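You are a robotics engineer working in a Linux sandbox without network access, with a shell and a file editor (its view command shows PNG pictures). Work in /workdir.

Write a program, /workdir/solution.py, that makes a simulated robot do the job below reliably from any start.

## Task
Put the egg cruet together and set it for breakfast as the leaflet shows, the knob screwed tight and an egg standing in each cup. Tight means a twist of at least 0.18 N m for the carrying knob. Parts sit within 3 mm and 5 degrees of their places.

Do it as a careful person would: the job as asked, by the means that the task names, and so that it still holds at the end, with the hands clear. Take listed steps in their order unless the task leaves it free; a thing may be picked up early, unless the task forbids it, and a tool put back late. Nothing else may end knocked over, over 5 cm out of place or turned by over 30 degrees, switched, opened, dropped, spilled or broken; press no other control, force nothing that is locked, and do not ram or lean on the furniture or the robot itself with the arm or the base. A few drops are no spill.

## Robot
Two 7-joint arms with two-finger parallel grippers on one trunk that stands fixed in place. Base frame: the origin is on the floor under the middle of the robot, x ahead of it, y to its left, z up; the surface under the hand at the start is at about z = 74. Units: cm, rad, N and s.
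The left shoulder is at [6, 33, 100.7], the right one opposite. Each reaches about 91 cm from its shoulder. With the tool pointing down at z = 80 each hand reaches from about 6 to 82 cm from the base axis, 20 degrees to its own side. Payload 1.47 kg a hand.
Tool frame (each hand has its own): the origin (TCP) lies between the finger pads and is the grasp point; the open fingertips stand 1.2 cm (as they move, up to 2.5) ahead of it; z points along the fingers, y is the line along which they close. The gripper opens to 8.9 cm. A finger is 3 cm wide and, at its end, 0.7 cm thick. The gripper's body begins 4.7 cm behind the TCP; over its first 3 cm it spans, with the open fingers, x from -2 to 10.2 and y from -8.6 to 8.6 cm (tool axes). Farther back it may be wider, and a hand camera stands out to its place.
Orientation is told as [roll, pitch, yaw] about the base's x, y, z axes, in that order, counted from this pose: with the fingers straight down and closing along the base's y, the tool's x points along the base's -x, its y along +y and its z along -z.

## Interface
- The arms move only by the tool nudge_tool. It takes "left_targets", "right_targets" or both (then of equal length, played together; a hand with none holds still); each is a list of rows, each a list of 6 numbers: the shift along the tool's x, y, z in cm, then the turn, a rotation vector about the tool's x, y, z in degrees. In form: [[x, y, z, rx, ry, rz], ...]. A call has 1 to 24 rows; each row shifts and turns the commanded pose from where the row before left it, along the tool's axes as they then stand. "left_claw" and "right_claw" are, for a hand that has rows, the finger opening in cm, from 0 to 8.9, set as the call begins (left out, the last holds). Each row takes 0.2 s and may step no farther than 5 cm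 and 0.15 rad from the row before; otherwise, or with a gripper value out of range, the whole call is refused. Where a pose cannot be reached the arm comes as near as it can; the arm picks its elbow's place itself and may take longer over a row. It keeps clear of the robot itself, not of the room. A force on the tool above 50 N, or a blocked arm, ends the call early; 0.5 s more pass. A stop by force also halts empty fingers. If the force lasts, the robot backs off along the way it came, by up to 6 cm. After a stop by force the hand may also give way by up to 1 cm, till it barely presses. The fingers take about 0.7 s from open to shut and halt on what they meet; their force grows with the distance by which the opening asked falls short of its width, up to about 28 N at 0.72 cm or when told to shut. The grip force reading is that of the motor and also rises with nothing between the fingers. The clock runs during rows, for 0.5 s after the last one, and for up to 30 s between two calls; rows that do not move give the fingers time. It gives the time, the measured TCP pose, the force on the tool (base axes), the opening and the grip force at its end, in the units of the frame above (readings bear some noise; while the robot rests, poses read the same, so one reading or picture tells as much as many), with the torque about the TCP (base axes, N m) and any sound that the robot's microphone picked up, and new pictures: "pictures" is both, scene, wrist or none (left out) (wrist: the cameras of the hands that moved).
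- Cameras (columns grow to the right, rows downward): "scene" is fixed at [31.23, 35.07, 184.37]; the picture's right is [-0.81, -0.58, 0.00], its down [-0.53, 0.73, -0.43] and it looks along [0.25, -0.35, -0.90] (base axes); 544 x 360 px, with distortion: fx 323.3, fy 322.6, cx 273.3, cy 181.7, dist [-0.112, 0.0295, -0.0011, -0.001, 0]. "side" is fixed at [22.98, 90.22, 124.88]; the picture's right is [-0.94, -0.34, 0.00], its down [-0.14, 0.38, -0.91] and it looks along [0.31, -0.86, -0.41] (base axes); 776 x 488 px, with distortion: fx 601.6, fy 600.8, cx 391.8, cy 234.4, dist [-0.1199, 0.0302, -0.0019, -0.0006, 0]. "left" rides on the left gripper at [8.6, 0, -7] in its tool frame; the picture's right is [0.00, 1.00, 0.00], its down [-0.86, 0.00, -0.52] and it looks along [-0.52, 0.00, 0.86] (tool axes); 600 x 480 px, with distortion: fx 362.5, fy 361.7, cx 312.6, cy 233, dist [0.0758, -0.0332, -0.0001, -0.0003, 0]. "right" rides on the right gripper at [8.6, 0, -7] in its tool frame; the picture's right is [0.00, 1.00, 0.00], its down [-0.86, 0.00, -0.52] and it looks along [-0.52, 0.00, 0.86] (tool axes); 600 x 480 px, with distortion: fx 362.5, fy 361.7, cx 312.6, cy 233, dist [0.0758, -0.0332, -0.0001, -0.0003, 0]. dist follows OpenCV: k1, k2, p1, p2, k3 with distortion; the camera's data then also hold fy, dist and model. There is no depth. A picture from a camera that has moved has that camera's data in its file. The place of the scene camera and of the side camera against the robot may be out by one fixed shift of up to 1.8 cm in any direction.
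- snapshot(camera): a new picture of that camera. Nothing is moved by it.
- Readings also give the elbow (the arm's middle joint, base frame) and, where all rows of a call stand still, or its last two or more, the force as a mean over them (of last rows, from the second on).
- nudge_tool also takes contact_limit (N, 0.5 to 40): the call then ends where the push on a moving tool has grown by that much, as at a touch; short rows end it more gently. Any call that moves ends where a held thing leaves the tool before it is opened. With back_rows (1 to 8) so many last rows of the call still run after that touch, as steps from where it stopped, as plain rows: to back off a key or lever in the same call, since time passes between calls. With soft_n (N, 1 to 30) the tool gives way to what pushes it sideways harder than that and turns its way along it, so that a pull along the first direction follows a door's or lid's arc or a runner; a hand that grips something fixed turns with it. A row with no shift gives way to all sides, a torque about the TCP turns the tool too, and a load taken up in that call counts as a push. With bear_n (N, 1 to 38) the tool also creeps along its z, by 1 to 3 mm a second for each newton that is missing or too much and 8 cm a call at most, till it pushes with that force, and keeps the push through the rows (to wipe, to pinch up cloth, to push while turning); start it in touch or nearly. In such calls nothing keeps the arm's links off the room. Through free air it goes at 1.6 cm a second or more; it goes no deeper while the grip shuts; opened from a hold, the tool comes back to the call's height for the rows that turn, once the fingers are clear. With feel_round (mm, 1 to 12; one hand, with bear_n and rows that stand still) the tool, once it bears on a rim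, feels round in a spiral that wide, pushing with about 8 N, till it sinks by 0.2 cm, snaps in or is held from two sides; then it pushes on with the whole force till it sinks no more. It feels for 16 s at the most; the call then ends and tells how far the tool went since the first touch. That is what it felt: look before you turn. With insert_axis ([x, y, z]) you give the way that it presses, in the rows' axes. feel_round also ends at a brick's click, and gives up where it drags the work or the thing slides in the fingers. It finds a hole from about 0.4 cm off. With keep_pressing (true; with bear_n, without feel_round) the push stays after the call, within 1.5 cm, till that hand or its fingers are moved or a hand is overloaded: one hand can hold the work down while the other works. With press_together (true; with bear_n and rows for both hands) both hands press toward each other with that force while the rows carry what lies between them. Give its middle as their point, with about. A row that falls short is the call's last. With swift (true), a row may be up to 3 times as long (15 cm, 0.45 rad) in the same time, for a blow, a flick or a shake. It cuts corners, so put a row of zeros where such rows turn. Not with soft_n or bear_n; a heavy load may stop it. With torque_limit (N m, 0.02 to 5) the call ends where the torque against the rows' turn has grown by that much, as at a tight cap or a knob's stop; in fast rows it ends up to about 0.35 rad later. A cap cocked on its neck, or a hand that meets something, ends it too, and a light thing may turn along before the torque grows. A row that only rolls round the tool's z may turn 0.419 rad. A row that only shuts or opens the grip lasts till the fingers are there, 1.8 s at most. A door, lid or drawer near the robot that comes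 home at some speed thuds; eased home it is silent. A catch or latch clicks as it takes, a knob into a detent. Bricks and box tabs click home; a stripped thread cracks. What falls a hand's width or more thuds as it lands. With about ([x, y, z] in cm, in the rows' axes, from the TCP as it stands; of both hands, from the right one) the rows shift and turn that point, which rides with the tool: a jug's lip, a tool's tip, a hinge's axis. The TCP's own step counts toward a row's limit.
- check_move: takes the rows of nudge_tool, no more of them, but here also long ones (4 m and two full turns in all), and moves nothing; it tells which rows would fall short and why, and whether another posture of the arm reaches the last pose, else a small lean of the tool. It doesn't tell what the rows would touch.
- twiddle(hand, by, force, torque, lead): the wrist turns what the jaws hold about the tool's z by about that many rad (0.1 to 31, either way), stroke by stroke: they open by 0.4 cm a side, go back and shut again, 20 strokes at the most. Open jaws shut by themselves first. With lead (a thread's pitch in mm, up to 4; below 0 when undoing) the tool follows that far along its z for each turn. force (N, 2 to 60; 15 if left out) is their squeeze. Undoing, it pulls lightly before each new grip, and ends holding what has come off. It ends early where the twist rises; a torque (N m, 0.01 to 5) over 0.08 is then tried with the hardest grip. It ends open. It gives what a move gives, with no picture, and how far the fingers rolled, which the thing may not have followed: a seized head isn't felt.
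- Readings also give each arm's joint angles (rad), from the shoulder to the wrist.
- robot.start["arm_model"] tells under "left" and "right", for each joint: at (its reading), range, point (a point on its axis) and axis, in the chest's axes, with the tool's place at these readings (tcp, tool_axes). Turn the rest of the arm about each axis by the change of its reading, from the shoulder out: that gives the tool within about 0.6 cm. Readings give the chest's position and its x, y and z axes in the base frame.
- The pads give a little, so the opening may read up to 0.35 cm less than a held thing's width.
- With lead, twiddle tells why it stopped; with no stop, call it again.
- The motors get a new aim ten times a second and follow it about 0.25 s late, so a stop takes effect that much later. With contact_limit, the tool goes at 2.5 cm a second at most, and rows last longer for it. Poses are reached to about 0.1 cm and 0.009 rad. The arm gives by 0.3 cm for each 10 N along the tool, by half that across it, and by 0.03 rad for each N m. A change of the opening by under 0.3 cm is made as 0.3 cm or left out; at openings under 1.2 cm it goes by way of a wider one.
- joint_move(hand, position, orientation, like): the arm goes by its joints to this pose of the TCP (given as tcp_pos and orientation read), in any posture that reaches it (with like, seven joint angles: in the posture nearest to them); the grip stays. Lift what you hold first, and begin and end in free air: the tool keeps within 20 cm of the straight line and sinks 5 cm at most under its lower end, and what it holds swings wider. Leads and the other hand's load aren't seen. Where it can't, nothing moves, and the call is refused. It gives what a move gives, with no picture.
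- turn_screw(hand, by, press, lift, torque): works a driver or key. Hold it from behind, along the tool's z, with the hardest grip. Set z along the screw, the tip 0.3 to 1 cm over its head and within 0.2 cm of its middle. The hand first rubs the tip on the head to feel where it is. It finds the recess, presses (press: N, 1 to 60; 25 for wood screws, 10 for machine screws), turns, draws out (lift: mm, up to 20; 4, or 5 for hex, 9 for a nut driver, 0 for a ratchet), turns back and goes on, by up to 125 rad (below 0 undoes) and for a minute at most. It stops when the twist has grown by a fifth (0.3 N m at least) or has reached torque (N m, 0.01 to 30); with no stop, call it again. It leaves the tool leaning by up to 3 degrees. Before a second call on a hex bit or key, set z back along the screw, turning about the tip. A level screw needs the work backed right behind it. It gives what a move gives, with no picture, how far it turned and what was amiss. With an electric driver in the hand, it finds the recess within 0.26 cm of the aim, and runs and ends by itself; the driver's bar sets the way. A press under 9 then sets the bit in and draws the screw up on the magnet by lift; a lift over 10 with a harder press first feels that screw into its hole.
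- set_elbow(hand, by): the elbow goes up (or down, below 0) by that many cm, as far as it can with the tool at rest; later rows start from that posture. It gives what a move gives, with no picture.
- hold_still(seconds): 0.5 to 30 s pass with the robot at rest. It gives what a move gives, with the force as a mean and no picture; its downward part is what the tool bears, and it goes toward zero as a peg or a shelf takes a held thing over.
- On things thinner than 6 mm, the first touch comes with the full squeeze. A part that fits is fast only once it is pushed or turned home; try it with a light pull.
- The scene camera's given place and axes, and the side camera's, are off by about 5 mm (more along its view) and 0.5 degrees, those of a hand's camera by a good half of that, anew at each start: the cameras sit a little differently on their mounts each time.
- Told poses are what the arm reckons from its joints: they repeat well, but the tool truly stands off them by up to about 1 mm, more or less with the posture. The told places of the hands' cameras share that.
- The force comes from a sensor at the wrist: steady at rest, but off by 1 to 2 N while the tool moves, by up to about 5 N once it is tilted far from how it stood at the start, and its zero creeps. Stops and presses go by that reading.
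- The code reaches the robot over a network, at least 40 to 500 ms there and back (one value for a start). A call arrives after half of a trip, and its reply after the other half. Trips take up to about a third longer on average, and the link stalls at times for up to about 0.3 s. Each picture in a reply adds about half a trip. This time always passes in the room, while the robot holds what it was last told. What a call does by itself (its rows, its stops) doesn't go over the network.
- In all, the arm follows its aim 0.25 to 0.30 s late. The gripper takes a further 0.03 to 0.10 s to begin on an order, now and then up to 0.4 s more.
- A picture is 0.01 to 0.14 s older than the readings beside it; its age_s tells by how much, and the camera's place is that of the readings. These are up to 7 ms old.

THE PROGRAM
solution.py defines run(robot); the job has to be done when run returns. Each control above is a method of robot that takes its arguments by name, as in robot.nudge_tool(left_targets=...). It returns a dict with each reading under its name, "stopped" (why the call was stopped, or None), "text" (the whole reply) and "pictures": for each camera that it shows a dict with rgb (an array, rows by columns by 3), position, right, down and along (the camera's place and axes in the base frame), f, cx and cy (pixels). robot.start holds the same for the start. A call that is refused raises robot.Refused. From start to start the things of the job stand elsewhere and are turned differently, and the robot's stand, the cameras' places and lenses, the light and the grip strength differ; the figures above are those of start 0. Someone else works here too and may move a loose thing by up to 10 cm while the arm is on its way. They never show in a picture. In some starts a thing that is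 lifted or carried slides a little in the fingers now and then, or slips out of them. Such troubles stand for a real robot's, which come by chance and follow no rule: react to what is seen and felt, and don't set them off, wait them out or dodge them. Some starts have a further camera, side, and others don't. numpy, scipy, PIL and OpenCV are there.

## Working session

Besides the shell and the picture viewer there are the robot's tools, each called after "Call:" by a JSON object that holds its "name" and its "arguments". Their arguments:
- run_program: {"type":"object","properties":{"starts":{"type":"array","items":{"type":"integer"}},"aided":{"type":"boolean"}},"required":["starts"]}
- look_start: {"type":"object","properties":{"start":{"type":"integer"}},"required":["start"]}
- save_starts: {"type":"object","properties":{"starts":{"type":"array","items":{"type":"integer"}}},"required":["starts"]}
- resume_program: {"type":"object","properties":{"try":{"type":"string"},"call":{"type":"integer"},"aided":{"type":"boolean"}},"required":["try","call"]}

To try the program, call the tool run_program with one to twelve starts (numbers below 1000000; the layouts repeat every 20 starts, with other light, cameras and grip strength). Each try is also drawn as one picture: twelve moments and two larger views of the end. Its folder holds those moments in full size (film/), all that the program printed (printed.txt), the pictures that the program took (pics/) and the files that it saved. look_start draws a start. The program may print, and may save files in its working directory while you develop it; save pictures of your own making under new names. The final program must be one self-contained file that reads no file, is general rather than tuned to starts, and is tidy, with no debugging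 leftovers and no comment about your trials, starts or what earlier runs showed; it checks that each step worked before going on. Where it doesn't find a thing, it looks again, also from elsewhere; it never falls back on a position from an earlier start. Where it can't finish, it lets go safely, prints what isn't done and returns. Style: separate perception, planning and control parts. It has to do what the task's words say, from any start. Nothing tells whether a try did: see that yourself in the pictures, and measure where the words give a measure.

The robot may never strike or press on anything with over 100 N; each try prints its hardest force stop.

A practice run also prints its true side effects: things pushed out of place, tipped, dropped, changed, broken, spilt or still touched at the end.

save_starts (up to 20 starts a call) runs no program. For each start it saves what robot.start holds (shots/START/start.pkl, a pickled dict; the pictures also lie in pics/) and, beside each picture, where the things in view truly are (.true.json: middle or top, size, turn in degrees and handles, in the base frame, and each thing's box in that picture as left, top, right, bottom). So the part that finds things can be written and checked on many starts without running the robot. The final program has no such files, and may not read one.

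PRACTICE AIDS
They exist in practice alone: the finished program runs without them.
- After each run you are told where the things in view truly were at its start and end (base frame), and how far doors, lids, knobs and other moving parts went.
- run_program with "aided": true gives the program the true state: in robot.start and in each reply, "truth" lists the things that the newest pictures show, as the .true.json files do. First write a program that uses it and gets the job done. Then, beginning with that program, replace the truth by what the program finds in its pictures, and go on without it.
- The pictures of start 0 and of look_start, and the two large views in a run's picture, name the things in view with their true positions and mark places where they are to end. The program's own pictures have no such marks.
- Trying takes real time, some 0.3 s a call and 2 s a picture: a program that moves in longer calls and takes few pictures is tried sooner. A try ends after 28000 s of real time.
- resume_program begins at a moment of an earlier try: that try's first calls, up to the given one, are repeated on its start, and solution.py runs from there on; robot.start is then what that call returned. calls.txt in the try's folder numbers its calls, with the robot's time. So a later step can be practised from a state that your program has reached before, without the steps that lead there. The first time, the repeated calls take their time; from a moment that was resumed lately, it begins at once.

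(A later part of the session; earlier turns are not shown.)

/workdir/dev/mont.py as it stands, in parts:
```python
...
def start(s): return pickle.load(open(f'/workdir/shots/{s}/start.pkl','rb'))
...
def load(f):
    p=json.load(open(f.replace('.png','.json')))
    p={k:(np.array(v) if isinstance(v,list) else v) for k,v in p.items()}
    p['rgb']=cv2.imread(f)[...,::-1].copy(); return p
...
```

Call:
{"name": "resume_program", "arguments": {"try": "035_start146", "call": 832, "aided": true}}

```text
start 146: the program ran to its end; ended at 1745 s after 3 calls; force stops 0; side effects: cruet spoon1 is still touched; picture: runs/036_start146/film.png
truly, at the start (base frame, cm): wooden column middle [48.9, 28.4, 75.2], turned -91.0 degrees; spoon bar middle [77.0, 40.5, 75.4], turned 37.0 degrees; egg cup middle [57.4, 45.0, 77.1], turned -90.0 degrees; boiled egg middle [49.3, -21.6, 76.8], turned 2.0 degrees; egg cup middle [64.8, 26.8, 77.1], turned -170.0 degrees; boiled egg middle [49.4, -5.4, 76.8], turned 118.0 degrees; egg cup middle [65.9, 45.0, 77.1], turned -90.0 degrees; boiled egg middle [63.8, -16.3, 77.7], turned 153.0 degrees; egg cup middle [65.9, 36.5, 77.1], turned -90.0 degrees; boiled egg middle [71.8, -20.2, 77.5], turned -97.0 degrees; egg spoon middle [75.7, -9.4, 80.7], turned -92.0 degrees; egg spoon middle [75.6, -13.9, 80.7], turned -92.0 degrees; egg spoon middle [75.4, -18.4, 80.7], turned -92.0 degrees; egg spoon middle [75.2, -22.9, 80.7], turned -92.0 degrees; salt pot middle [64.7, -29.2, 77.7], turned -16.0 degrees; pepper pot middle [75.5, -31.9, 77.7], turned -137.0 degrees
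truly, at the end (base frame, cm): wooden column middle [63.3, 7.5, 78.1], turned -57.0 degrees; spoon bar middle [63.4, 7.5, 81.1], turned 90.0 degrees; egg cup middle [58.7, 3.9, 77.1], turned 88.0 degrees; boiled egg middle [58.6, 3.9, 79.7], turned -5.0 degrees; egg cup middle [68.1, 3.9, 77.1], turned 176.0 degrees; boiled egg middle [68.1, 3.9, 79.7], turned 154.0 degrees; egg cup middle [68.1, 11.1, 77.1], turned -98.0 degrees; boiled egg middle [68.1, 11.2, 79.7], turned 79.0 degrees; egg cup middle [58.8, 11.1, 77.1], turned -118.0 degrees; boiled egg middle [58.7, 11.2, 79.7], turned -32.0 degrees; egg spoon middle [63.5, 10.6, 80.7], turned 90.0 degrees; egg spoon middle [63.3, 13.5, 83.0], turned -90.0 degrees; egg spoon middle [63.5, 1.7, 80.7], turned -89.0 degrees; egg spoon middle [63.4, 4.4, 80.7], turned -91.0 degrees; salt pot middle [63.4, 16.6, 77.7], turned -54.0 degrees; pepper pot middle [63.4, -1.5, 77.7], turned -94.0 degrees
stopped None
clock 1744.4
right_tcp_pos [63.39, 13.81, 88.7]
right_orientation [0.005, -0.293, 1.574]
right_force [-0.7, 0.3, -0.4]
right_ft_torque [-0.05, -0.12, -0.03]
right_gripper_width 0.46
right_grip_force 25.7
right_elbow [28.42, -17.3, 112.49]
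right {'name': 'spoon bar', 'centre': [63.4, 7.5, 81.1], 'size': [14.2, 2.6, 1.0], 'yaw': 90.0, 'tilt': 0, 'foot_top_z': [80.6, 81.6]}
right {'name': 'egg spoon', 'centre': [63.5, 10.6, 80.7], 'size': [2.1, 0.7, 11.7], 'yaw': 90.0, 'tilt': 3, 'foot_top_z': [74.9, 86.6]}
right {'name': 'egg spoon', 'centre': [63.3, 13.6, 83.0], 'size': [2.1, 0.7, 11.7], 'yaw': -90.0, 'tilt': 5, 'foot_top_z': [77.1, 88.9]}
right {'name': 'egg spoon', 'centre': [63.5, 1.7, 80.7], 'size': [2.1, 0.7, 11.7], 'yaw': -89.0, 'tilt': 0, 'foot_top_z': [74.9, 86.6]}
right {'name': 'egg spoon', 'centre': [63.4, 4.4, 80.7], 'size': [2.1, 0.7, 11.7], 'yaw': -91.0, 'tilt': 0, 'foot_top_z': [74.9, 86.6]}
scene {'name': 'spoon bar', 'centre': [63.4, 7.5, 81.1], 'size': [14.2, 2.6, 1.0], 'yaw': 90.0, 'tilt': 0, 'foot_top_z': [80.6, 81.6]}
scene {'name': 'egg spoon', 'centre': [63.5, 10.6, 80.7], 'size': [2.1, 0.7, 11.7], 'yaw': 90.0, 'tilt': 3, 'foot_top_z': [74.9, 86.6]}
scene {'name': 'egg spoon', 'centre': [63.3, 13.6, 83.0], 'size': [2.1, 0.7, 11.7], 'yaw': -90.0, 'tilt': 5, 'foot_top_z': [77.1, 88.9]}
scene {'name': 'egg spoon', 'centre': [63.5, 1.7, 80.7], 'size': [2.1, 0.7, 11.7], 'yaw': -89.0, 'tilt': 0, 'foot_top_z': [74.9, 86.6]}
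scene {'name': 'egg spoon', 'centre': [63.4, 4.4, 80.7], 'size': [2.1, 0.7, 11.7], 'yaw': -91.0, 'tilt': 0, 'foot_top_z': [74.9, 86.6]}
side {'name': 'spoon bar', 'centre': [63.4, 7.5, 81.1], 'size': [14.2, 2.6, 1.0], 'yaw': 90.0, 'tilt': 0, 'foot_top_z': [80.6, 81.6]}
side {'name': 'egg spoon', 'centre': [63.5, 10.6, 80.7], 'size': [2.1, 0.7, 11.7], 'yaw': 90.0, 'tilt': 3, 'foot_top_z': [74.9, 86.6]}
side {'name': 'egg spoon', 'centre': [63.3, 13.6, 83.0], 'size': [2.1, 0.7, 11.7], 'yaw': -90.0, 'tilt': 5, 'foot_top_z': [77.1, 88.9]}
side {'name': 'egg spoon', 'centre': [63.5, 1.7, 80.7], 'size': [2.1, 0.7, 11.7], 'yaw': -89.0, 'tilt': 0, 'foot_top_z': [74.9, 86.6]}
side {'name': 'egg spoon', 'centre': [63.4, 4.4, 80.7], 'size': [2.1, 0.7, 11.7], 'yaw': -91.0, 'tilt': 0, 'foot_top_z': [74.9, 86.6]}
```

```bash
cd /workdir; ls runs/036_start146 runs/036_start146/pics | head -40; cat dev/mont.py
```

```text
runs/036_start146:
calls.txt
film
film.png
pics
printed.txt
solution.py

runs/036_start146/pics:
896_right.json
896_right.png
897_scene.json
897_scene.png
898_side.json
898_side.png
import sys, pickle, numpy as np, cv2, os
def mont(ims, cols, out, labels=None):
    h=max(i.shape[0] for i in ims); w=max(i.shape[1] for i in ims)
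    rows=(len(ims)+cols-1)//cols
    M=np.zeros((rows*h,cols*w,3),np.uint8)
    for k,i in enumerate(ims):
        i=i.copy()
        if i.ndim==2: i=np.dstack([i]*3)
        if labels: cv2.putText(i,str(labels[k]),(5,20),cv2.FONT_HERSHEY_SIMPLEX,0.6,(255,255,0),2)
        M[(k//cols)*h:(k//cols)*h+i.shape[0],(k%cols)*w:(k%cols)*w+i.shape[1]]=i
    cv2.imwrite(out,M[...,::-1])
def start(s): return pickle.load(open(f'/workdir/shots/{s}/start.pkl','rb'))
import json,glob
def truth(s):
    out=[]
    for f in sorted(glob.glob(f'/workdir/shots/{s}/pics/*.true.json')):
        for t in json.load(open(f))['things']:
            if not any(o['name']==t['name'] and o['centre']==t['centre'] for o in out): out.append(t)
    return out
def load(f):
    p=json.load(open(f.replace('.png','.json')))
    p={k:(np.array(v) if isinstance(v,list) else v) for k,v in p.items()}
    p['rgb']=cv2.imread(f)[...,::-1].copy(); return p
def log(run): return pickle.load(open(f'/workdir/runs/{run}/log.pkl','rb'))
```

```bash
cd /workdir; cat > dev/pv.py <<'E'
import sys,glob,cv2,numpy as np,json
d=glob.glob(f'/workdir/runs/{sys.argv[1]}_*')[0]
P=np.array(list(map(float,sys.argv[2:5])))
ims=[]
for f in sorted(glob.glob(d+'/pics/*.png')):
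    j=json.load(open(f.replace('.png','.json'))); im=cv2.imread(f)
    if 'right' in f or 'left' in f: ims.append(im); continue
    v=P-j['position']; u=int(j['cx']+j['f']*(v@j['right'])/(v@j['along'])); w=int(j['cy']+j['f']*(v@j['down'])/(v@j['along']))
    r=int(j['f']*12/(v@j['along']))
    ims.append(cv2.resize(im[max(w-r,0):w+r,max(u-r,0):u+r],(480,480),interpolation=cv2.INTER_CUBIC))
cv2.imwrite('/workdir/tmp/a.png',np.hstack(ims))
E
python dev/pv.py 036 63.4 11 82; tail -5 runs/036_start146/calls.txt; sed -n '828,836p' runs/035_start146/calls.txt
```

```text
831 1739.0 s nudge_tool
832 1744.4 s nudge_tool
833 1744.4 s snapshot
834 1744.5 s snapshot
835 1744.6 s snapshot
828 1699.7 s nudge_tool
829 1701.2 s joint_move
830 1702.0 s nudge_tool
831 1703.2 s nudge_tool
832 1706.2 s nudge_tool
833 1707.6 s nudge_tool
834 1724.4 s nudge_tool
835 1725.6 s nudge_tool
836 1727.9 s nudge_tool
```

View /workdir/tmp/a.png

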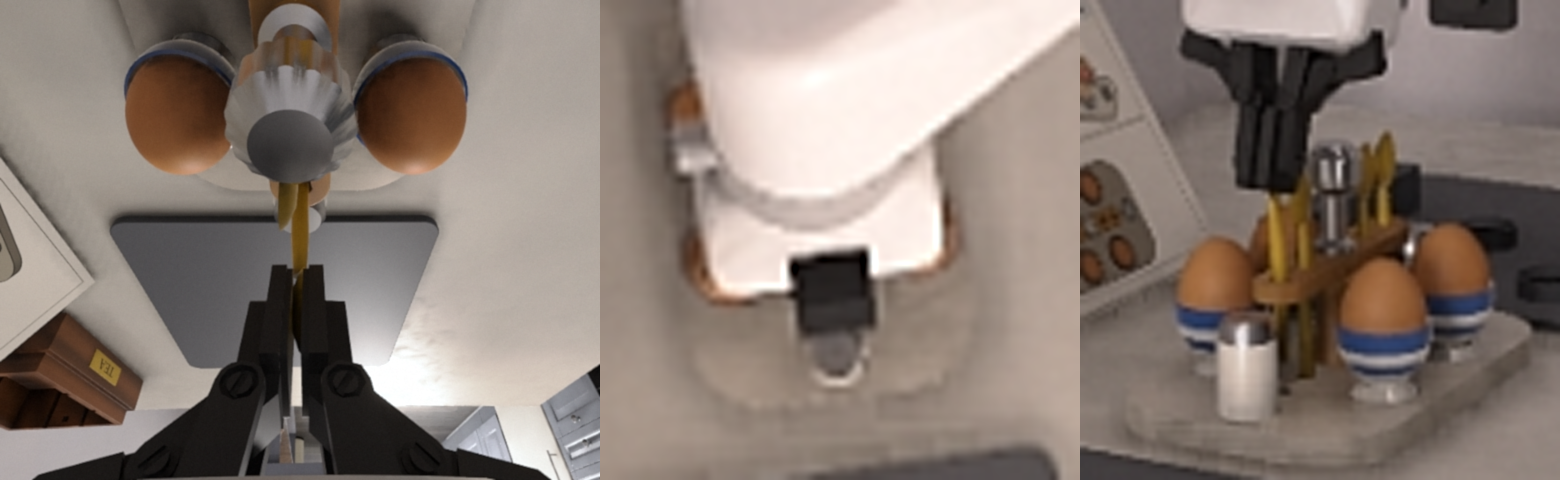

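```bash
cd /workdir; cat > solution.py <<'E'
import numpy as np
def run(robot):
    def tell(name, r):
        print(name, r['right_tcp_pos'], r['right_force'], r['right_ft_torque'], r['right_gripper_width'], r['stopped'])
        for t in r.get('truth') or []:
            if t['name'] == 'egg spoon' and t['centre'][1] > 8:
                print('   ', t['centre'], t['yaw'], t['tilt'])
    down = [-np.sin(-0.293) * -1, 0, np.cos(0.293)]
    from scipy.spatial.transform import Rotation
    R = Rotation.from_euler('xyz', robot.start['right_orientation']).as_matrix() @ np.diag([-1, 1, -1])
    down = (np.array([0, 0, -1.]) @ R).tolist(); print(R.round(2))
    tell('push', robot.nudge_tool(right_targets=[[0] * 6] * 4, bear_n=6, insert_axis=down, pictures='both'))
    robot.snapshot(camera='side')
    for s in (3, 5, 7):
        tell('feel', robot.nudge_tool(right_targets=[[0] * 6] * 2, bear_n=6, feel_round=s, insert_axis=down, pictures='wrist'))
    robot.snapshot(camera='side')
E
cat src/50_control.py src/52_arms.py src/36_held.py
```

```text
# ======================================================================================
# Control
# ======================================================================================


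class Trouble(Exception):
    """A step went wrong; looking again and starting it afresh may help."""


class Refusal(Trouble):
    """The robot didn't take a call, and nothing has moved."""


class Bump(Trouble):
    """An arm was stopped on a way that was thought to be free."""


class Slip(Trouble):
    """A part has left the fingers at the pose that it now has."""

    def __init__(self, part):
        super().__init__(f"the {part.model.name} slipped out of the fingers")
        self.part = part


class Arm:
    """One arm with its hand and camera. Poses are in the frame that its camera's data are told in."""

    def __init__(self, robot, hand):
        self.robot, self.hand = robot, hand
        self.body = Kinematics(robot.start, hand)
        self.mount, self.offset, self.bias = np.eye(4), np.zeros(3), np.zeros(3)
        self.hold = None
        self.take(robot.start)

    def take(self, reply):
        readings = {key.removeprefix(self.hand + "_"): value for key, value in reply.items()}
        axes = Rotation.from_euler("xyz", readings["orientation"]).as_matrix()
        self.pose = frame(axes, readings["tcp_pos"] + self.bias + self.offset) @ FINGERS_DOWN
        self.joints = np.array(readings["joint angles"])
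        self.width = readings["gripper_width"]
        self.force, self.torque = np.array(readings["force"]), np.array(readings["ft_torque"])
        self.stopped = reply.get("stopped")
        return reply

    def call(self, control, **arguments):
        try:
            reply = self.take(getattr(self.robot, control)(**arguments))
        except self.robot.Refused as refusal:
            raise Refusal(f"{control} was refused: {refusal}") from refusal
        if self.hold and (self.width < self.hold.width / 2 or "left the tool" in (self.stopped or "")):
            dbg('SLIP', self.hold.width, self.width, self.pose[:3, 3])  #DBG
            hold, self.hold = self.hold, None
            hold.part.pose = self.pose @ hold.pose
            raise Slip(hold.part)
        return reply

    def nudge(self, rows, claw=None, **options):
        if claw is not None:
            options[self.hand + "_claw"] = float(np.clip(claw, 0, FULL_OPENING))
        return self.call("nudge_tool", **{self.hand + "_targets": np.asarray(rows, float).tolist()}, **options)

    def rows(self, start, target, pace):
        way, rotation = (target - start)[:3, 3], start[:3, :3].T @ rotation_between(start, target)
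        count = int(max(1, np.ceil(np.linalg.norm(way) / pace), np.ceil(np.linalg.norm(rotation) / 0.1)))
        axes = start[:3, :3] @ Rotation.from_rotvec(np.outer(np.arange(count) / count, rotation)).as_matrix()
        return np.hstack([way @ axes, np.tile(np.degrees(rotation), (count, 1))]) / count

    def glide(self, *legs, **options):
        """Move the tool straight along (target, cm per row) legs; tells whether it got there unstopped."""
        starts = [self.pose] + [target for target, _ in legs]
        rows = np.concatenate([self.rows(start, *leg) for start, leg in zip(starts, legs)])
        for first in range(0, len(rows), 24):
            self.nudge(rows[first:first + 24], **options)
            if self.stopped:
                return False
        return True

    def swing(self, joints, target=None):
        """Go by the joints to a posture, or else by nudges along the same way; the target is the exact end pose."""
        target = self.body.tool(joints[None])[0] if target is None else target
        orientation = Rotation.from_matrix((target @ FINGERS_DOWN)[:3, :3]).as_euler("xyz")
        try:
            self.call("joint_move", hand=self.hand, position=(target[:3, 3] - self.bias - self.offset).tolist(),
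                      orientation=orientation.tolist(), like=joints.tolist())
        except Refusal:
            poses = list(self.body.tool(between(self.joints, joints, 0.08))[:-1]) + [target]
            self.glide(*[(pose, 3.0) for pose in poses], contact_limit=10)
            dbg('nudged instead', (self.pose - target)[:3, 3], self.joints - joints)  #DBG
        if self.stopped:
            raise Bump(f"the {self.hand} arm was stopped: {self.stopped}")
        if np.linalg.norm((self.pose - target)[:3, 3]) > 2:
            raise Trouble(f"the {self.hand} arm didn't get where it should")

    def pass_through(self, postures):
        """Go from posture to posture as long as the arm takes them; tells whether it did to the end."""
        for posture in postures:
            self.swing(posture)
            if np.abs(self.joints - posture).max() > 0.6:
                dbg('other posture', self.joints, posture)  #DBG
                return False
        return True

    def set_opening(self, width):
        self.nudge(np.zeros((1, 6)), width)

    def view_of(self, picture):
        view = View(picture, self.mount, self.offset)
        tool = view.told @ inverse(CAMERA)
        self.bias += (tool - self.pose)[:3, 3]
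        self.pose = tool
        view.hand = finger_solids(self.width).at(tool)
        return view

    def look(self, opening=None):
        return self.view_of(self.nudge(np.zeros((1, 6)), opening, pictures="wrist")["pictures"][self.hand])

    @property
    def load(self):
        hold = self.hold
        return Load(self.width, place(hold.pose, hold.part.model.hull[::19])) if hold else Load(self.width)


class Arms:
    """Both arms, of which one is at work while the other keeps out of its way."""

    def __init__(self, left, right, scene):
        self.left, self.right, self.scene = left, right, scene
        left.body.other, right.body.other = right.body, left.body
        self.busy = right

    def __iter__(self):
        return iter((self.left, self.right))

    def in_turn(self):
        """Both arms, the one at work first."""
        return sorted(self, key=lambda arm: arm is not self.busy)

    def travel(self, arm, target, joints=None, room=-np.inf):
        """Go through free air to a pose, in a posture like the given one, if the arm has that much room there."""
        scene, other = self.scene, self.right if arm is self.left else self.left
        if self.busy is other:
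            self.park(other)
        self.busy = arm
        (joints,), (reached,) = arm.body.solve(target[None], joints, scene.wall if joints is None else None)
        if not reached:
            raise Trouble("a pose is out of reach")
        solids = scene.flats() + scene.obstacles(arm.hold and arm.hold.part) + arm_solids(other.body, other.joints)
        for _ in range(3):
            route = Route(arm.body, arm.joints, joints, arm.load, solids)
            postures = route.find(scene.level, scene.wall) if route.end_gaps[:, 1].min() > room else None
            if postures is None:
                dbg('no route', arm.hand, arm.joints, joints, target[:3, 3])  #DBG
                break
            if arm.pass_through(postures[:-1]):
                arm.swing(joints, target)
                return
        raise Trouble("there is no clear way")

    def try_travel(self, arm, target, joints):
        """Travel to a pose if there is a way and room to spare there; tells whether the arm went."""
        try:
            self.travel(arm, target, joints, room=1.0)
        except (Bump, Slip):
            raise
        except Trouble:
            dbg('tour', sys.exc_info()[1])  #DBG
            return False
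        return True

    def park(self, arm):
        self.travel(arm, rest_pose(arm.body, self.scene))
        self.busy = None

    def draw_up(self, arm):
        """Lift an empty hand out from among the things, whose places may have changed."""
        rise = self.scene.level + 18 - arm.pose[2, 3]
        inward = unit((arm.body.shoulder - arm.pose[:3, 3]) * [1, 1, 0])
        options = frame(origin=rise * Z + np.outer((0, 1.5, 3, 5), inward)) @ arm.pose
        if rise > 0:
            arm.glide((options[arm.body.solve(options, arm.joints)[1].argmax()], 1.0), contact_limit=12)

    def tour(self, arm, stops):
        """Pictures from those of the stops, each a pose with its posture or None, that the arm can get to."""
        views = []
        for pose, joints in stops:
            if self.try_travel(arm, pose, joints):
                if arm.width < FULL_OPENING - 0.3:
                    arm.set_opening(FULL_OPENING)
                views.append(arm.look())
        return views


FIRM = (1e-3, 1e-3, 1e-3, 1e-4, 1e-4, 1e-4)
GRIPPED = (0.2, 0.05, 0.2, 0.04, 0.1, 0.04)
ASKEW = (0.3, 0.1, 0.3, 0.2, 0.2, 0.2)


def end_on(model, pose, view):
    """Whether it is a spoon that the view looks along, so that its outline tells nothing."""
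    return model is SPOON and angle(view.eye - model.centre(pose), pose[:3, 2]) < 20


@dataclass
class Hold:
    """A part in a hand: its pose in the tool's frame, the opening, and how the hand's camera last made it out.

    The camera's fit has errors of its own, but they stay the same, so a change in it tells a slide.
    Where the part was hidden at the first look, its pose as gripped has to stand in for that fit.
    """
    part: Part
    pose: np.ndarray
    width: float
    seen: Fit = None

    def size_up(self, view, tool, blockers):
        """Find where the closing fingers have pushed the part; a spoon is too thin to tell, and stays where it was."""
        model = self.part.model
        spread = FIRM if model is SPOON else SLIDING
        found = fit(model, tool @ self.pose, [view], blockers, spread, reaches=(14, 8, 5, 3, 2))
        dbg('held', self.width, (inverse(tool) @ found.pose - self.pose)[:3, 3], 'q %.2f %.2f %.1f' % (found.outline, found.paint, found.sight), err(model, found.pose))  #DBG
        self.pose = model.aligned(inverse(tool) @ found.pose, self.pose)
        self.follow(view, tool, blockers)

    def size_up_askew(self, view, tool, blockers):
        """Find how far a part that was taken askew has turned to lie flat on the pads."""
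        model = self.part.model
        axis = self.pose[:3, 0 if model is BAR and self.width > 1.8 else 2]
        flat = swing(axis, np.sign(axis[1]) * Y if model is BAR else axis * [1, 0, 1])
        turns = np.outer((0, 0.33, 0.67, 1), rotation_between(np.eye(4), flat))
        poses = self.swung(self.pose, frame(Rotation.from_rotvec(turns).as_matrix()))
        guesses = list(tool @ poses) + self.slides(shift(y=-model.centre(poses[-1])[1]) @ poses[-1], view, tool)
        found = max((fit(model, guess, [view], blockers, ASKEW, tool[:3, :3], reaches=(14, 8, 5, 3, 2))
                     for guess in guesses), key=lambda f: f.outline)
        dbg('askew', self.width, model.deviation(inverse(tool) @ found.pose, self.pose), 'q %.2f %.2f %.1f' % (found.outline, found.paint, found.sight), show(model, found.pose), err(model, found.pose))  #DBG
        self.pose = model.aligned(inverse(tool) @ found.pose, self.pose)
        self.follow(view, tool, blockers)

    def swung(self, pose, turns):
        """A pose in the tool's frame after each of the turns about the pads."""
        pads = shift(z=fingertip(self.width) - 0.8)
        return pads @ turns @ inverse(pads) @ pose

    def slides(self, pose, view, tool):
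        """The likeliest poses in the room that the part may have slid to from a pose in the tool's frame."""
        shifts = lattice(span(1.5, 0.15), (0,), span(1.5, 0.15)) @ tool[:3, :3].T
        poses = tool @ self.swung(pose, turn(Y, span(40, 5)))
        return [match for _, match in best_matches(self.part.model, poses, shifts, [view], 3, 0.3)]

    def follow(self, view, tool, blockers):
        """Take a new view into account; tells whether the part shows in it as well as it did."""
        model = self.part.model

        def sight(guess, spread=GRIPPED):
            found = fit(model, guess, [view], blockers, spread, tool[:3, :3], reaches=(8, 5, 3, 2))
            found.pose = model.aligned(inverse(tool) @ found.pose, self.pose)
            return found

        if self.seen is None:
            first = sight(tool @ self.pose)
            self.seen = first if first.outline > DOUBTFUL and first.sight > 0.2 else Fit(self.pose)
            return True
        if end_on(model, tool @ self.pose, view):
            return True
        guesses = [tool @ self.seen.pose] + self.slides(self.seen.pose, view, tool)
        fits, still = [sight(guess) for guess in guesses], sight(guesses[0], FIRM)
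        found = max(fits, key=lambda f: f.outline - model.deviation(f.pose, self.seen.pose) @ (0.08, 0, 0.004))
        slide = found.pose @ inverse(self.seen.pose)
        ends = place(self.pose, [0 * Z, model.height * Z])  #DBG
        dbg('follow', model.name, (place(slide, ends) - ends).ravel(), np.degrees(rotation_between(self.seen.pose, found.pose)), 'q %.2f %.2f still %.2f was %.2f' % (found.outline, found.sight, still.outline, self.seen.outline), 'SLID' * int(still.outline < 0.75 * found.outline))  #DBG
        if found.outline < 0.5 * self.seen.outline:
            return False
        if still.outline < 0.75 * found.outline and (self.seen.sight or found.outline > SURE and found.sight > 0.2):
            self.pose, self.seen = slide @ self.pose, found
        return True
```

Call:
{"name": "resume_program", "arguments": {"try": "035_start146", "call": 832, "aided": true}}

```text
start 146: the program ran to its end; ended at 1797 s after 6 calls; force stops 0; side effects: cruet spoon1 is still touched; picture: runs/037_start146/film.png
truly, at the start (base frame, cm): wooden column middle [48.9, 28.4, 75.2], turned -91.0 degrees; spoon bar middle [77.0, 40.5, 75.4], turned 37.0 degrees; egg cup middle [57.4, 45.0, 77.1], turned -90.0 degrees; boiled egg middle [49.3, -21.6, 76.8], turned 2.0 degrees; egg cup middle [64.8, 26.8, 77.1], turned -170.0 degrees; boiled egg middle [49.4, -5.4, 76.8], turned 118.0 degrees; egg cup middle [65.9, 45.0, 77.1], turned -90.0 degrees; boiled egg middle [63.8, -16.3, 77.7], turned 153.0 degrees; egg cup middle [65.9, 36.5, 77.1], turned -90.0 degrees; boiled egg middle [71.8, -20.2, 77.5], turned -97.0 degrees; egg spoon middle [75.7, -9.4, 80.7], turned -92.0 degrees; egg spoon middle [75.6, -13.9, 80.7], turned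 -92.0 degrees; egg spoon middle [75.4, -18.4, 80.7], turned -92.0 degrees; egg spoon middle [75.2, -22.9, 80.7], turned -92.0 degrees; salt pot middle [64.7, -29.2, 77.7], turned -16.0 degrees; pepper pot middle [75.5, -31.9, 77.7], turned -137.0 degrees
truly, at the end (base frame, cm): wooden column middle [63.3, 7.6, 78.1], turned -57.0 degrees; spoon bar middle [63.4, 7.5, 81.1], turned 90.0 degrees; egg cup middle [58.7, 3.9, 77.1], turned 88.0 degrees; boiled egg middle [58.6, 3.9, 79.7], turned -5.0 degrees; egg cup middle [68.1, 3.9, 77.1], turned 176.0 degrees; boiled egg middle [68.1, 3.9, 79.7], turned 154.0 degrees; egg cup middle [68.1, 11.1, 77.1], turned -98.0 degrees; boiled egg middle [68.1, 11.2, 79.7], turned 79.0 degrees; egg cup middle [58.8, 11.1, 77.1], turned -118.0 degrees; boiled egg middle [58.7, 11.2, 79.7], turned -32.0 degrees; egg spoon middle [63.5, 10.6, 80.7], turned 90.0 degrees; egg spoon middle [63.4, 13.5, 81.5], turned -89.0 degrees; egg spoon middle [63.5, 1.7, 80.7], turned -89.0 degrees; egg spoon middle [63.4, 4.4, 80.7], turned -91.0 degrees; salt pot middle [63.4, 16.6, 77.7], turned -54.0 degrees; pepper pot middle [63.4, -1.5, 77.7], turned -94.0 degrees
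[[ 0.   -1.   -0.01]
 [-0.96 -0.    0.29]
 [-0.29  0.   -0.96]]
push [63.42, 13.77, 87.36] [-0.6, -0.2, -0.5] [-0.1, -0.11, -0.02] 0.46 None
    [63.5, 10.6, 80.7] 90.0 3
    [63.4, 13.5, 81.7] -90.0 5
feel [63.36, 13.45, 87.19] [0.0, 3.2, 4.1] [0.2, -0.21, -0.03] 0.49 None
    [63.5, 10.6, 80.7] 90.0 3
    [63.3, 13.2, 81.5] -91.0 5
feel [63.51, 13.76, 87.14] [-0.6, 1.1, 3.1] [-0.1, -0.15, -0.03] 0.46 None
    [63.5, 10.6, 80.7] 90.0 3
    [63.3, 13.4, 81.5] -89.0 6
feel [63.57, 13.82, 87.1] [-8.9, -5.9, 7.3] [-0.28, 0.11, -0.04] 0.46 None
    [63.5, 10.6, 80.7] 90.0 3
    [63.4, 13.5, 81.5] -89.0 6
```

```bash
cd /workdir; cp bak/solution_034.py solution.py; cat src/34_scene.py src/54_lookout.py
```

```text
@dataclass(eq=False)
class Part:
    """A loose thing, with how well it showed when last looked for and, for a pot, its tones from close by."""
    model: Model
    pose: np.ndarray
    quality: float = 0.0
    tones: list = field(default_factory=list)
    fetched: bool = False

    def update(self, found, views, blockers):
        if np.linalg.norm(self.model.centre(found.pose) - self.centre) > 2:
            self.tones = []
        self.pose, self.quality = self.model.levelled(found.pose), found.quality
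        if self.model is POT:
            self.tones += tones(self.pose, views, blockers)

    @property
    def centre(self):
        return self.model.centre(self.pose)

    def same_as(self, other):
        return other.model is self.model and np.linalg.norm(other.centre - self.centre) < 2


STOCK = {BAR: 1, SPOON: 4, EGG: 4, CUP: 4, COLUMN: 1, POT: 2, KNOB: 1}
CLEAR, SURE, LIKELY, DOUBTFUL = 0.6, 0.5, 0.38, 0.25
LEANS = (30, 60, 120, 150)
GREY = (POT, KNOB)  # stray edges pass for these most easily, above all for one that is tilted only a little


class Scene:
    """What is known of the table and of everything on it."""

    def __init__(self, views):
        self.trays, self.holders, self.parts, self.filled = [], [], [], {}
        self.snags = []  # tool poses at which taking or placing a part went wrong
        self.furniture, self.rack = NOTHING, None
        self.set_base(shift(61, 4, 74 + BASE_THICKNESS))
        self.base_seen = self.find_base(views)

    def find_base(self, views):
        """Look for the base before the robot; tells whether it was found."""
        guesses = self.base @ turn(Z, span(8, 4))
        fits = [fit(BASE, pose, [view], spread=LEVEL) for view in views for _, pose in
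                best_matches(BASE, guesses, lattice(span(16, 0.3), span(20, 0.3)), [view], 1)]
        best = max(fits, key=lambda f: f.quality, default=Fit(self.base))
        if best.quality > SURE:
            self.set_base(shift(z=(self.base - best.pose)[2, 3]) @ best.pose)
        return best.quality > SURE

    def set_base(self, pose):
        """The base stands near the table's middle."""
        self.base = pose
        self.table = shift(*pose[:3, 3]) @ shift(x=2, z=-BASE_THICKNESS)
        self.places = [step.at(pose) for step in LEAFLET_STEPS]

    def track_base(self, views):
        """The base isn't fixed: where the views show it well, take it to be there, with all that is on it."""
        blockers = self.obstacles()
        for turns, shifts in ((span(12, 1), span(1.2, 0.1)), (span(32, 4), span(12, 0.3))):
            guesses = best_matches(BASE, self.base @ turn(Z, turns), lattice(shifts, shifts), views, 2, 0.3)
            fits = [fit(BASE, pose, views, blockers, SQUARE) for pose in [self.base] + [pose for _, pose in guesses]]
            found = max(fits, key=lambda f: f.outline)
            dbg('base', (found.pose - self.base)[:2, 3], np.degrees(rotation_between(self.base, found.pose))[2], 'q %.2f %.2f' % (found.outline, found.sight))  #DBG
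            if found.outline > SURE or fits[0].sight < 0.35:
                break
        if found.outline > 0.7 and found.sight > 0.35:
            pose = slid(self.base, found.pose)
            for thing in self.places + list(self.filled.values()):
                thing.pose = pose @ inverse(self.base) @ thing.pose
            self.base = pose

    def pinpoint(self, target, views):
        """The exact pose of a place, which the views tell from the thing that it is in; that thing sits level."""
        if target.in_rack:
            found = fit(RACK, self.rack, views, self.obstacles(), SHIFTED, reaches=(8, 5, 3, 2))
            dbg('rack', (found.pose - self.rack)[:3, 3], 'q %.2f %.2f' % (found.outline, found.sight))  #DBG
            pose = found.pose if found.outline > SURE and found.sight > 0.1 else self.rack
            return pose @ inverse(self.rack) @ target.pose
        if not target.name:
            return target.pose
        self.track_base(views)
        host = next((host for host in self.filled if host.name == target.on), Place(BASE, self.base))
        part = self.filled.get(host, host)
        level = slid(host.pose, host.model.aligned(part.pose, host.pose))
        found = fit(host.model, level, views, self.obstacles(part), NUDGED, reaches=(5, 3, 2))
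        dbg('drift', host.model.name, host.model.centre(found.pose) - host.model.centre(host.pose), 'q %.2f %.2f' % (found.outline, found.sight))  #DBG
        pose = found.pose if found.outline > SURE and found.sight > 0.1 else level
        return pose @ inverse(host.pose) @ target.pose

    @property
    def level(self):
        return self.table[2, 3]

    @property
    def wall(self):
        """The y of the wall at the table's right edge."""
        return place(self.table, -60 * Y)[1]

    def flats(self):
        """The tops that things rest on."""
        return sum((TRAY.solids.at(tray) for tray in self.trays), TABLE.solids.at(self.table) + BASE_SLAB.at(self.base))

    def obstacles(self, *without):
        return sum((part.model.solids.at(part.pose) for part in self.parts if part not in without),
                   self.furniture + WALLS.at(self.table) + POST.at(self.base))

    def blockers(self, part):
        """What may hide a part; the base hides what is in its seats, and a cup the lower half of its egg."""
        seat = part and part.model is EGG and self.seat_of(EGG, part.pose)
        below_rim = cylinder(3.6, (0, seat.depth + 0.15)).at(seat.pose) if seat and seat.name else NOTHING
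        return self.obstacles(part) + BASE_SLAB.at(self.base) + below_rim

    def ground(self, points):
        """The height of the flat top under each point."""
        flats = self.flats()
        over = flats.distances(points * [1, 1, 0] + (self.level + 0.4) * Z) < 0
        return np.where(over, flats.poses[:, 2, 3:] + flats.halves[:, 2:], self.level).max(0)

    def floor_spots(self, middle, offsets, blockers):
        """The spots on the flat tops at these offsets from the middle, as far as there is room on them."""
        spots = (middle + offsets) * [1, 1, 0]
        spots[:, 2] = self.ground(spots)
        return spots[blockers.distances(spots + 2.2 * Z).min(0) > -0.3]

    def let_fall(self, part):
        """Take a part that was lost in the air to be on the top below, until it is seen."""
        part.pose = shift(z=self.ground(part.centre[None])[0] - part.model.lowest(part.pose)) @ part.pose

    def seat_of(self, model, pose):
        """The leaflet's place or the holder that a part at this pose is in, or nearly, if there is one."""
        for seat in self.places + self.holders:
            way = model.centre(pose) - model.centre(seat.pose)
            if seat.model is model and np.hypot(*way[:2]) < 1.2 and -1 < way[2] < seat.depth + 1:
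                return seat
        return None

    def reopen_places(self):
        """A place counts as filled only while its part is in it."""
        self.filled = {goal: part for goal, part in self.filled.items()
                       if part in self.parts and self.seat_of(part.model, part.pose) is goal}

    def vacant(self, holder, newcomer):
        middle = holder.model.centre(holder.pose)
        return all(np.hypot(*(part.centre - middle)[:2]) > 4.3 for part in self.parts if part is not newcomer)

    # ---- the things that stay where they are ----

    def find_fixture(self, model, poses, shifts, views, spread=LEVEL):
        fits = [fit(model, pose, views, spread=spread) for _, pose in best_matches(model, poses, shifts, views, 3)]
        return max(fits, key=lambda f: f.quality, default=Fit(poses[0]))

    def find_table(self, views):
        found = self.find_fixture(TABLE, self.table[None], lattice((0,), span(5, 0.2)), views,
                                  (0.1, 1, 0.02, 1e-3, 1e-3, 1e-3))
        dbg('table', self.table[:3, 3], found.pose[:3, 3], found.outline, found.paint)  #DBG
        if found.outline > SURE:
            self.table = found.pose

    def find_fixtures(self, views):
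        """The trays beside the base, and the leaflet and the tea box behind it."""
        x, y = self.base[:2, 3]
        for side in (1, -1):
            tray = self.find_fixture(TRAY, shift(x + 2, y + 28 * side, self.level) @ turn(Z, span(10, 2)),
                                     lattice(span(7, 0.4), span(7, 0.4)), views)
            if tray.quality > DOUBTFUL:
                self.trays.append(tray.pose)
                if side < 0:
                    self.furniture += TRAY_FITTINGS.at(tray.pose)
                    self.rack = tray.pose @ RACK_ON_TRAY
                    self.holders = [holder.at(tray.pose) for holder in TRAY_HOLDERS]
        leaflet = self.find_fixture(LEAFLET, shift(x + 19, y, self.level + 0.1) @ turn(Z, span(10, 1.5)) @ LEAFLET_LEAN,
                                    lattice(span(6, 0.3), span(10, 0.4)), views)
        tea_box = self.find_fixture(TEA_BOX, shift(x + 28, y + 41, self.level) @ turn(Z, span(35, 5)),
                                    lattice(span(5, 0.4), span(10, 0.4)), views)
        dbg('teabox', (inverse(self.base) @ tea_box.pose)[:2, 3], np.degrees(np.arcsin(tea_box.pose[1, 0])), tea_box.outline, tea_box.paint)  #DBG
        self.furniture += LEAFLET.solids.at(leaflet.pose) + TEA_BOX.solids.at(tea_box.pose).grown(0.5)

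    # ---- the parts ----

    def nearest_views(self, views, point, count=3):
        """The views that have the point best in sight, the best one last."""
        seeing = [view for view in views if view.sees(point + lattice(span(2, 2), span(2, 2))).any()]
        return sorted(seeing, key=lambda view: view.pixel_size(point) * (2 - view.sees(point[None])[0]))[:count][::-1]

    def settle(self, model, pose, views, blockers, reaches=(8, 6, 4, 3, 2)):
        """Fit a part. If it nearly touches a top it does, and on a flat foot it stands squarely if it nearly does."""
        found = fit(model, pose, views, blockers, reaches=reaches)
        if model.reversible and found.pose[2, 2] < 0:
            found.pose = found.pose @ model.twins[-1]
        centre, seat = model.centre(found.pose), self.seat_of(model, found.pose)
        floors = [self.ground(centre[None])[0]] + ([seat.pose[2, 3]] if seat else [])
        upright = swing(found.pose[:3, 2], Z)[:3, :3] @ found.pose[:3, :3]
        squares = [fit(model, frame(upright, (*centre[:2], floor)), views, blockers, SQUARE, reaches=(6, 4, 3, 2))
                   for floor in floors if model.stands and angle(found.pose[:3, 2], Z) < 7
                   and abs(centre[2] - model.height / 2 - floor) < 0.7]
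        square = max(squares, key=lambda f: f.quality, default=Fit(pose))
        if squares and square.quality > found.quality - 0.07:
            return square
        if model is SPOON and not seat and (flat := self.lay_flat(found, views, blockers)):
            return flat
        gap = self.flats().distances(place(found.pose, model.hull[::3])).min()
        if abs(gap) < 0.25 and not seat:
            found.pose = shift(z=-gap) @ found.pose
        teetering = not seat and 45 < abs(angle(found.pose[:3, 2], Z) - 90) < 78
        return replace(found, odds=0.8) if teetering and model in GREY else found

    def lay_flat(self, found, views, blockers):
        """The fit of a spoon that lies flat on a top, if it may do so; its shadow spoils a free fit."""
        axis, centre = found.pose[:3, 2], SPOON.centre(found.pose)
        floor = self.ground(centre + np.outer(span(4, 2), axis)).max()
        if abs(axis[2]) > 0.06 or abs(centre[2] - floor - SPOON_RADIUS) > 0.45:
            return None
        pose = shift(*centre[:2], floor) @ turn(Z, np.degrees(np.arctan2(axis[1], axis[0]))) @ SPOON.resting((90,))[0]
        flat = fit(SPOON, pose, views, blockers, SQUARE, reaches=(6, 4, 3, 2))
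        return flat if flat.quality > 0.8 * found.quality else None

    def plausible(self, model, pose, *without):
        """Whether a part at this pose is low enough to be supported and is not inside anything but the given parts."""
        centre, surface = model.centre(pose), place(pose, model.hull[::23])
        if any(np.linalg.norm(part.centre - centre) < 1.5
               for part in self.parts if part.model is model and part not in without):
            return False
        if self.seat_of(model, pose):
            return True
        inside = self.obstacles(*without).distances(centre + 0.6 * (surface - centre)).min(0) < -0.1
        height = (surface[:, 2] - self.ground(surface)).min()
        sunk = height < -0.7 and self.flats().distances(surface).min() < -0.4
        return height < 8 and not sunk and inside.mean() < 0.3

    def locate(self, part, views):
        """Fit a part anew where it was, or else tipped over, or else lying near; tells whether the views show it."""
        model, blockers, seat = part.model, self.blockers(part), self.seat_of(part.model, part.pose)

        def matches(poses, count, shifts=lattice(span(2, 0.2), span(2, 0.2), span(0.5, 0.5))):
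            return [pose for _, pose in best_matches(model, poses, shifts, views, count, apart=0.5)]

        def best_fit(guesses):
            fits = [self.settle(model, guess, views, blockers) for guess in guesses]
            return max((f for f in fits if self.plausible(model, f.pose, part)),
                       key=lambda f: f.quality, default=Fit(part.pose))

        guesses = [part.pose] + [part.pose @ shift(z=model.height) @ turn(Y, 180)] * (model in (EGG, POT))
        swivels = shift(*part.centre) @ turn(Z, span(20, 10)) @ shift(*-part.centre) @ part.pose
        found = best_fit(guesses + ([seat.pose] if seat else []) + matches(swivels, 2))
        if found.quality < (0.78 if model is EGG else 0.55):
            tipped = best_fit(list(found.pose @ model.tumbles) + matches(part.pose @ model.tumbles, 4))
            dbg('tipped', show(model, found.pose), '%.2f' % found.quality, show(model, tipped.pose), '%.2f' % tipped.quality)  #DBG
            found = tipped if tipped.quality > found.quality + 0.05 else found
        spots = self.floor_spots(part.centre, lattice(span(6, 0.3), span(6, 0.3)), blockers)
        if found.quality < SURE and len(spots):
            near = best_fit(pose for tilt in model.rests + LEANS
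                            for pose in matches(model.resting((tilt,), 10), 3, spots))
            dbg('near', show(model, near.pose), '%.2f' % near.quality)  #DBG
            found = near if near.quality > max(found.quality + 0.05, SURE - 0.05) else found
        dbg('locate', model.name, show(model, found.pose), 'q %.2f %.2f %.1f' % (found.outline, found.paint, found.sight), err(model, found.pose))  #DBG
        if found.quality > LIKELY:
            part.update(found, views, blockers)
        return found.quality > LIKELY

    def confirm(self, part, views, limits=(0.35, 8, 40)):
        """Whether the views show a part just where it is taken to be; they can't overrule a look that missed it."""
        near = self.nearest_views(views, part.centre, 4)
        found = fit(part.model, part.pose, near, self.blockers(part), reaches=(4, 3, 2)) if near else Fit(part.pose)
        dbg('confirm', part.model.name, '%.2f' % found.quality, part.model.deviation(found.pose, part.pose))  #DBG
        deviation = part.model.deviation(found.pose, part.pose)
        return min(found.quality, part.quality) > LIKELY and (deviation < limits).all()

    def search(self, model, views, tilts):
        """Sightings of a model on the flat tops, in holders and in the leaflet's places."""
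        poses = model.resting(tilts, 7.5 if model in (BAR, SPOON) else 15)
        paints = np.unique(np.concatenate(model.spots)[:, 6]).astype(int)
        tile, blockers, candidates = lattice(span(3.6, 0.4), span(3.6, 0.4)), self.blockers(None), []
        for corner in lattice(span(38, 7.6), span(53, 7.6)):
            shifts = self.floor_spots(self.table[:3, 3] + corner, tile, blockers)
            near = self.nearest_views(views, shifts.mean(0) + 2 * Z) if len(shifts) else []
            if any(view.hints(shifts + 1.5 * Z, paints) for view in near):
                candidates += best_matches(model, poses, shifts, near, 3)
        candidates.sort(key=lambda c: -c[0])
        guesses = [pose for score, pose in candidates if score > 0.45 * candidates[0][0]]
        on_base = [BASE_SLAB.at(self.base).distances(model.centre(pose))[0, 0] < 3.2 for pose in guesses]
        guesses = [pose for pose, on in zip(guesses, on_base) if on][:4] \
            + [pose for pose, on in zip(guesses, on_base) if not on][:36]
        for seat in self.holders + self.places:
            if seat.model is model:
                near = self.nearest_views(views, model.centre(seat.pose))
                seated = best_matches(model, seat.pose[None], tile / 4.5, near, 1)
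                guesses += [pose for score, pose in seated if score > 0.15]
        sightings = []
        for pose in guesses:
            near = self.nearest_views(views, model.centre(pose), 4)
            found = self.settle(model, pose, near, blockers) if near else Fit(pose)
            if found.quality > DOUBTFUL and self.plausible(model, found.pose):
                sightings.append(Part(model, model.levelled(found.pose), found.quality))
        return sightings

    def missing(self, model):
        return STOCK[model] - sum(part.model is model for part in self.parts)

    def adopt(self, sightings, least):
        for part in sorted(sightings, key=lambda part: -part.quality):
            if self.missing(part.model) and part.quality > least and self.plausible(part.model, part.pose):
                self.parts.append(part)
                dbg('found', part.model.name, show(part.model, part.pose), 'q %.2f' % part.quality, err(part.model, part.pose))  #DBG

    def find_parts(self, views, refuted):
        """Take up the missing parts that show well and aren't among the refuted; gives all sightings, best first."""
        sightings = []
        for tilts in (None, LEANS):
            for model in filter(self.missing, STOCK):
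                sightings += self.search(model, views, tilts or model.rests)
                self.adopt([part for part in sightings if not any(map(part.same_as, refuted))], SURE)
        return sorted(sightings, key=lambda part: -part.quality)


class Lookout:
    """Takes the hands' cameras to where they are needed and keeps the scene up to date."""

    def __init__(self, arms):
        self.arms, self.scene = arms, arms.scene
        self.surveyed = False

    def calibrate_camera(self, arm):
        """Correct a camera's mount by views of the base, which the left one thereby also finds exactly."""
        scene, middle = self.scene, self.scene.base[:3, 3]
        way = middle - arm.body.shoulder
        bearing = np.degrees(np.arctan2(way[1], way[0]))
        poses = list(tool_pose(middle, bearing, 22) @ shift(z=-20) @ turn(Z, (-135, -45, 45, 135)))
        poses += [tool_pose(middle, bearing + side, 40) @ shift(z=-19) for side in (-55, 55)]
        views = self.arms.tour(arm, [(pose, None) for pose in poses])
        mount, base, used = calibrate(views, scene.base)
        dbg('calib', arm.hand, used, mount[:3, 3], np.degrees(Rotation.from_matrix(mount[:3, :3]).as_rotvec()), base[:3, 3], np.degrees(Rotation.from_matrix(base[:3, :3]).as_rotvec()))  #DBG
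        if used < 3:
            raise Trouble("the base can't be seen well enough")
        if arm is self.arms.left:
            scene.set_base(base)
        correction = (scene.base - base)[:3, 3]
        arm.mount, arm.offset = mount, arm.offset + correction
        for view in views:
            view.pose = shift(*correction) @ view.told @ mount
        return [views[1], views[-1]]

    def survey(self, arm):
        """Pictures from above of the arm's half of the table; while a part is missing, from ever new angles."""
        scene = self.scene
        spots = [(*scene.base[:2, 3] + (dx, arm.body.side * dy), scene.level)
                 for dx, dy in ((10, 12), (10, 35), (-2, 43), (-2, 20), (-14, 14), (-14, 38))]
        eyes = frame((tool_pose((0, 0, 0), 0, (31, 31, 31, 31, 22, 22)) @ CAMERA)[:, :3, :3], spots)
        if self.surveyed and any(map(scene.missing, STOCK)):
            eyes = eyes @ turn(Z, RANDOM.uniform(-60, 60, len(eyes))) @ turn(X, RANDOM.uniform(-10, 25, len(eyes))) \
                @ turn(Y, RANDOM.uniform(-25, 25, len(eyes))) @ shift(z=4)
        return self.arms.tour(arm, [(pose, None) for pose in eyes @ shift(z=-35) @ inverse(CAMERA)])

    def circle(self, arm):
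        """Pictures of the cruet from round the arm's side of it."""
        middle = self.scene.base[:3, 3] + 4 * Z
        poses = [tool_pose(middle, -arm.body.side * bearing, tilt) @ shift(z=-19) @ turn(Z, spin)
                 for bearing, tilt, spin in ((10, 20, 180), (65, 25, 180), (65, 25, 90 * arm.body.side), (35, 15, 0))]
        return self.arms.tour(arm, [(pose, None) for pose in poses])

    def look_round(self):
        """Find the base, the furniture and the parts."""
        scene, views = self.scene, []
        if not scene.base_seen and not scene.find_base(self.survey(self.arms.left)):
            raise Trouble("the base isn't to be seen")
        for arm in self.arms:
            arm.mount = np.eye(4)
            views += self.calibrate_camera(arm) + self.survey(arm)
        scene.find_table(views)
        scene.find_fixtures(views)
        self.surveyed = True
        self.find_parts(views, [])

    def find_parts(self, views, refuted):
        """Find the missing parts in the views; what isn't clear in them has to stand a close look."""
        scene, known = self.scene, list(self.scene.parts)
        sightings = scene.find_parts(views, refuted)
        weak = self.weed_out([part for part in scene.parts if part not in known and part.quality < CLEAR], SURE)
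        if weak:
            self.find_parts(views, refuted + weak)
        else:
            for model in filter(scene.missing, STOCK):
                self.examine([part for part in sightings if part.model is model], scene.missing(model) + 4)

    def weed_out(self, parts, least):
        """Forget those of the parts that don't show well enough from close by, and give them."""
        for part in parts:
            self.inspect(part)
        gone = [part for part in parts if part.quality <= least]
        dbg('gone', [(part.model.name, show(part.model, part.pose)) for part in gone])  #DBG
        self.scene.parts = [part for part in self.scene.parts if part not in gone]
        return gone

    def examine(self, sightings, most):
        """Go close to at most so many doubtful sightings of one kind, and take up the best."""
        scene, examined = self.scene, []
        for part in sightings:
            if scene.missing(part.model) and scene.plausible(part.model, part.pose) and len(examined) < most \
                    and not any(map(part.same_as, examined)):
                examined.append(part)
                self.inspect(part)
                scene.adopt(examined, SURE)
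        scene.adopt(examined, LIKELY)

    def look_again(self, fixed):
        """Go over the whole table anew for all parts but the fixed ones."""
        dbg('LOOK AGAIN')  #DBG
        scene, views = self.scene, []
        for arm in self.arms.in_turn():
            views += self.survey(arm) + self.circle(arm)[:2]
        scene.track_base(scene.nearest_views(views, scene.base[:3, 3], 4))
        doubtful = [part for part in scene.parts if part not in fixed and not scene.confirm(part, views)]
        self.find_parts(views, self.weed_out(doubtful, LIKELY))

    def tell_pots_apart(self):
        """The salt pot and the pepper pot, which is the darker one when both are seen from close by."""
        pots = [part for part in self.scene.parts if part.model is POT]
        for pot in pots:
            if len(pot.tones) < 8:
                self.inspect(pot)
        dbg('pots', [np.median(pot.tones) for pot in pots])  #DBG
        if len(pots) < 2 or not all(pot.tones for pot in pots):
            raise Trouble("the two pots aren't both to be seen")
        return dict(zip(("pepper pot", "salt pot"), sorted(pots, key=lambda pot: np.median(pot.tones))))

    def inspect(self, part, sides=2):
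        """Look at a part from close by and from several sides; gives the views if it is still about where it was."""
        options = {arm: viewpoints(self.scene, arm.body, arm.joints, part, sides) for arm in self.arms}
        part.quality = 0.0
        for arm in sorted(self.arms, key=lambda arm: options[arm][1] - 2.5 * (arm is self.arms.busy)):
            views = self.arms.tour(arm, options[arm][0])
            if len(views) > 1:
                dump('inspect', views, self.scene, part)  #DBG
                return views if self.scene.locate(part, views) else []
        return []
```

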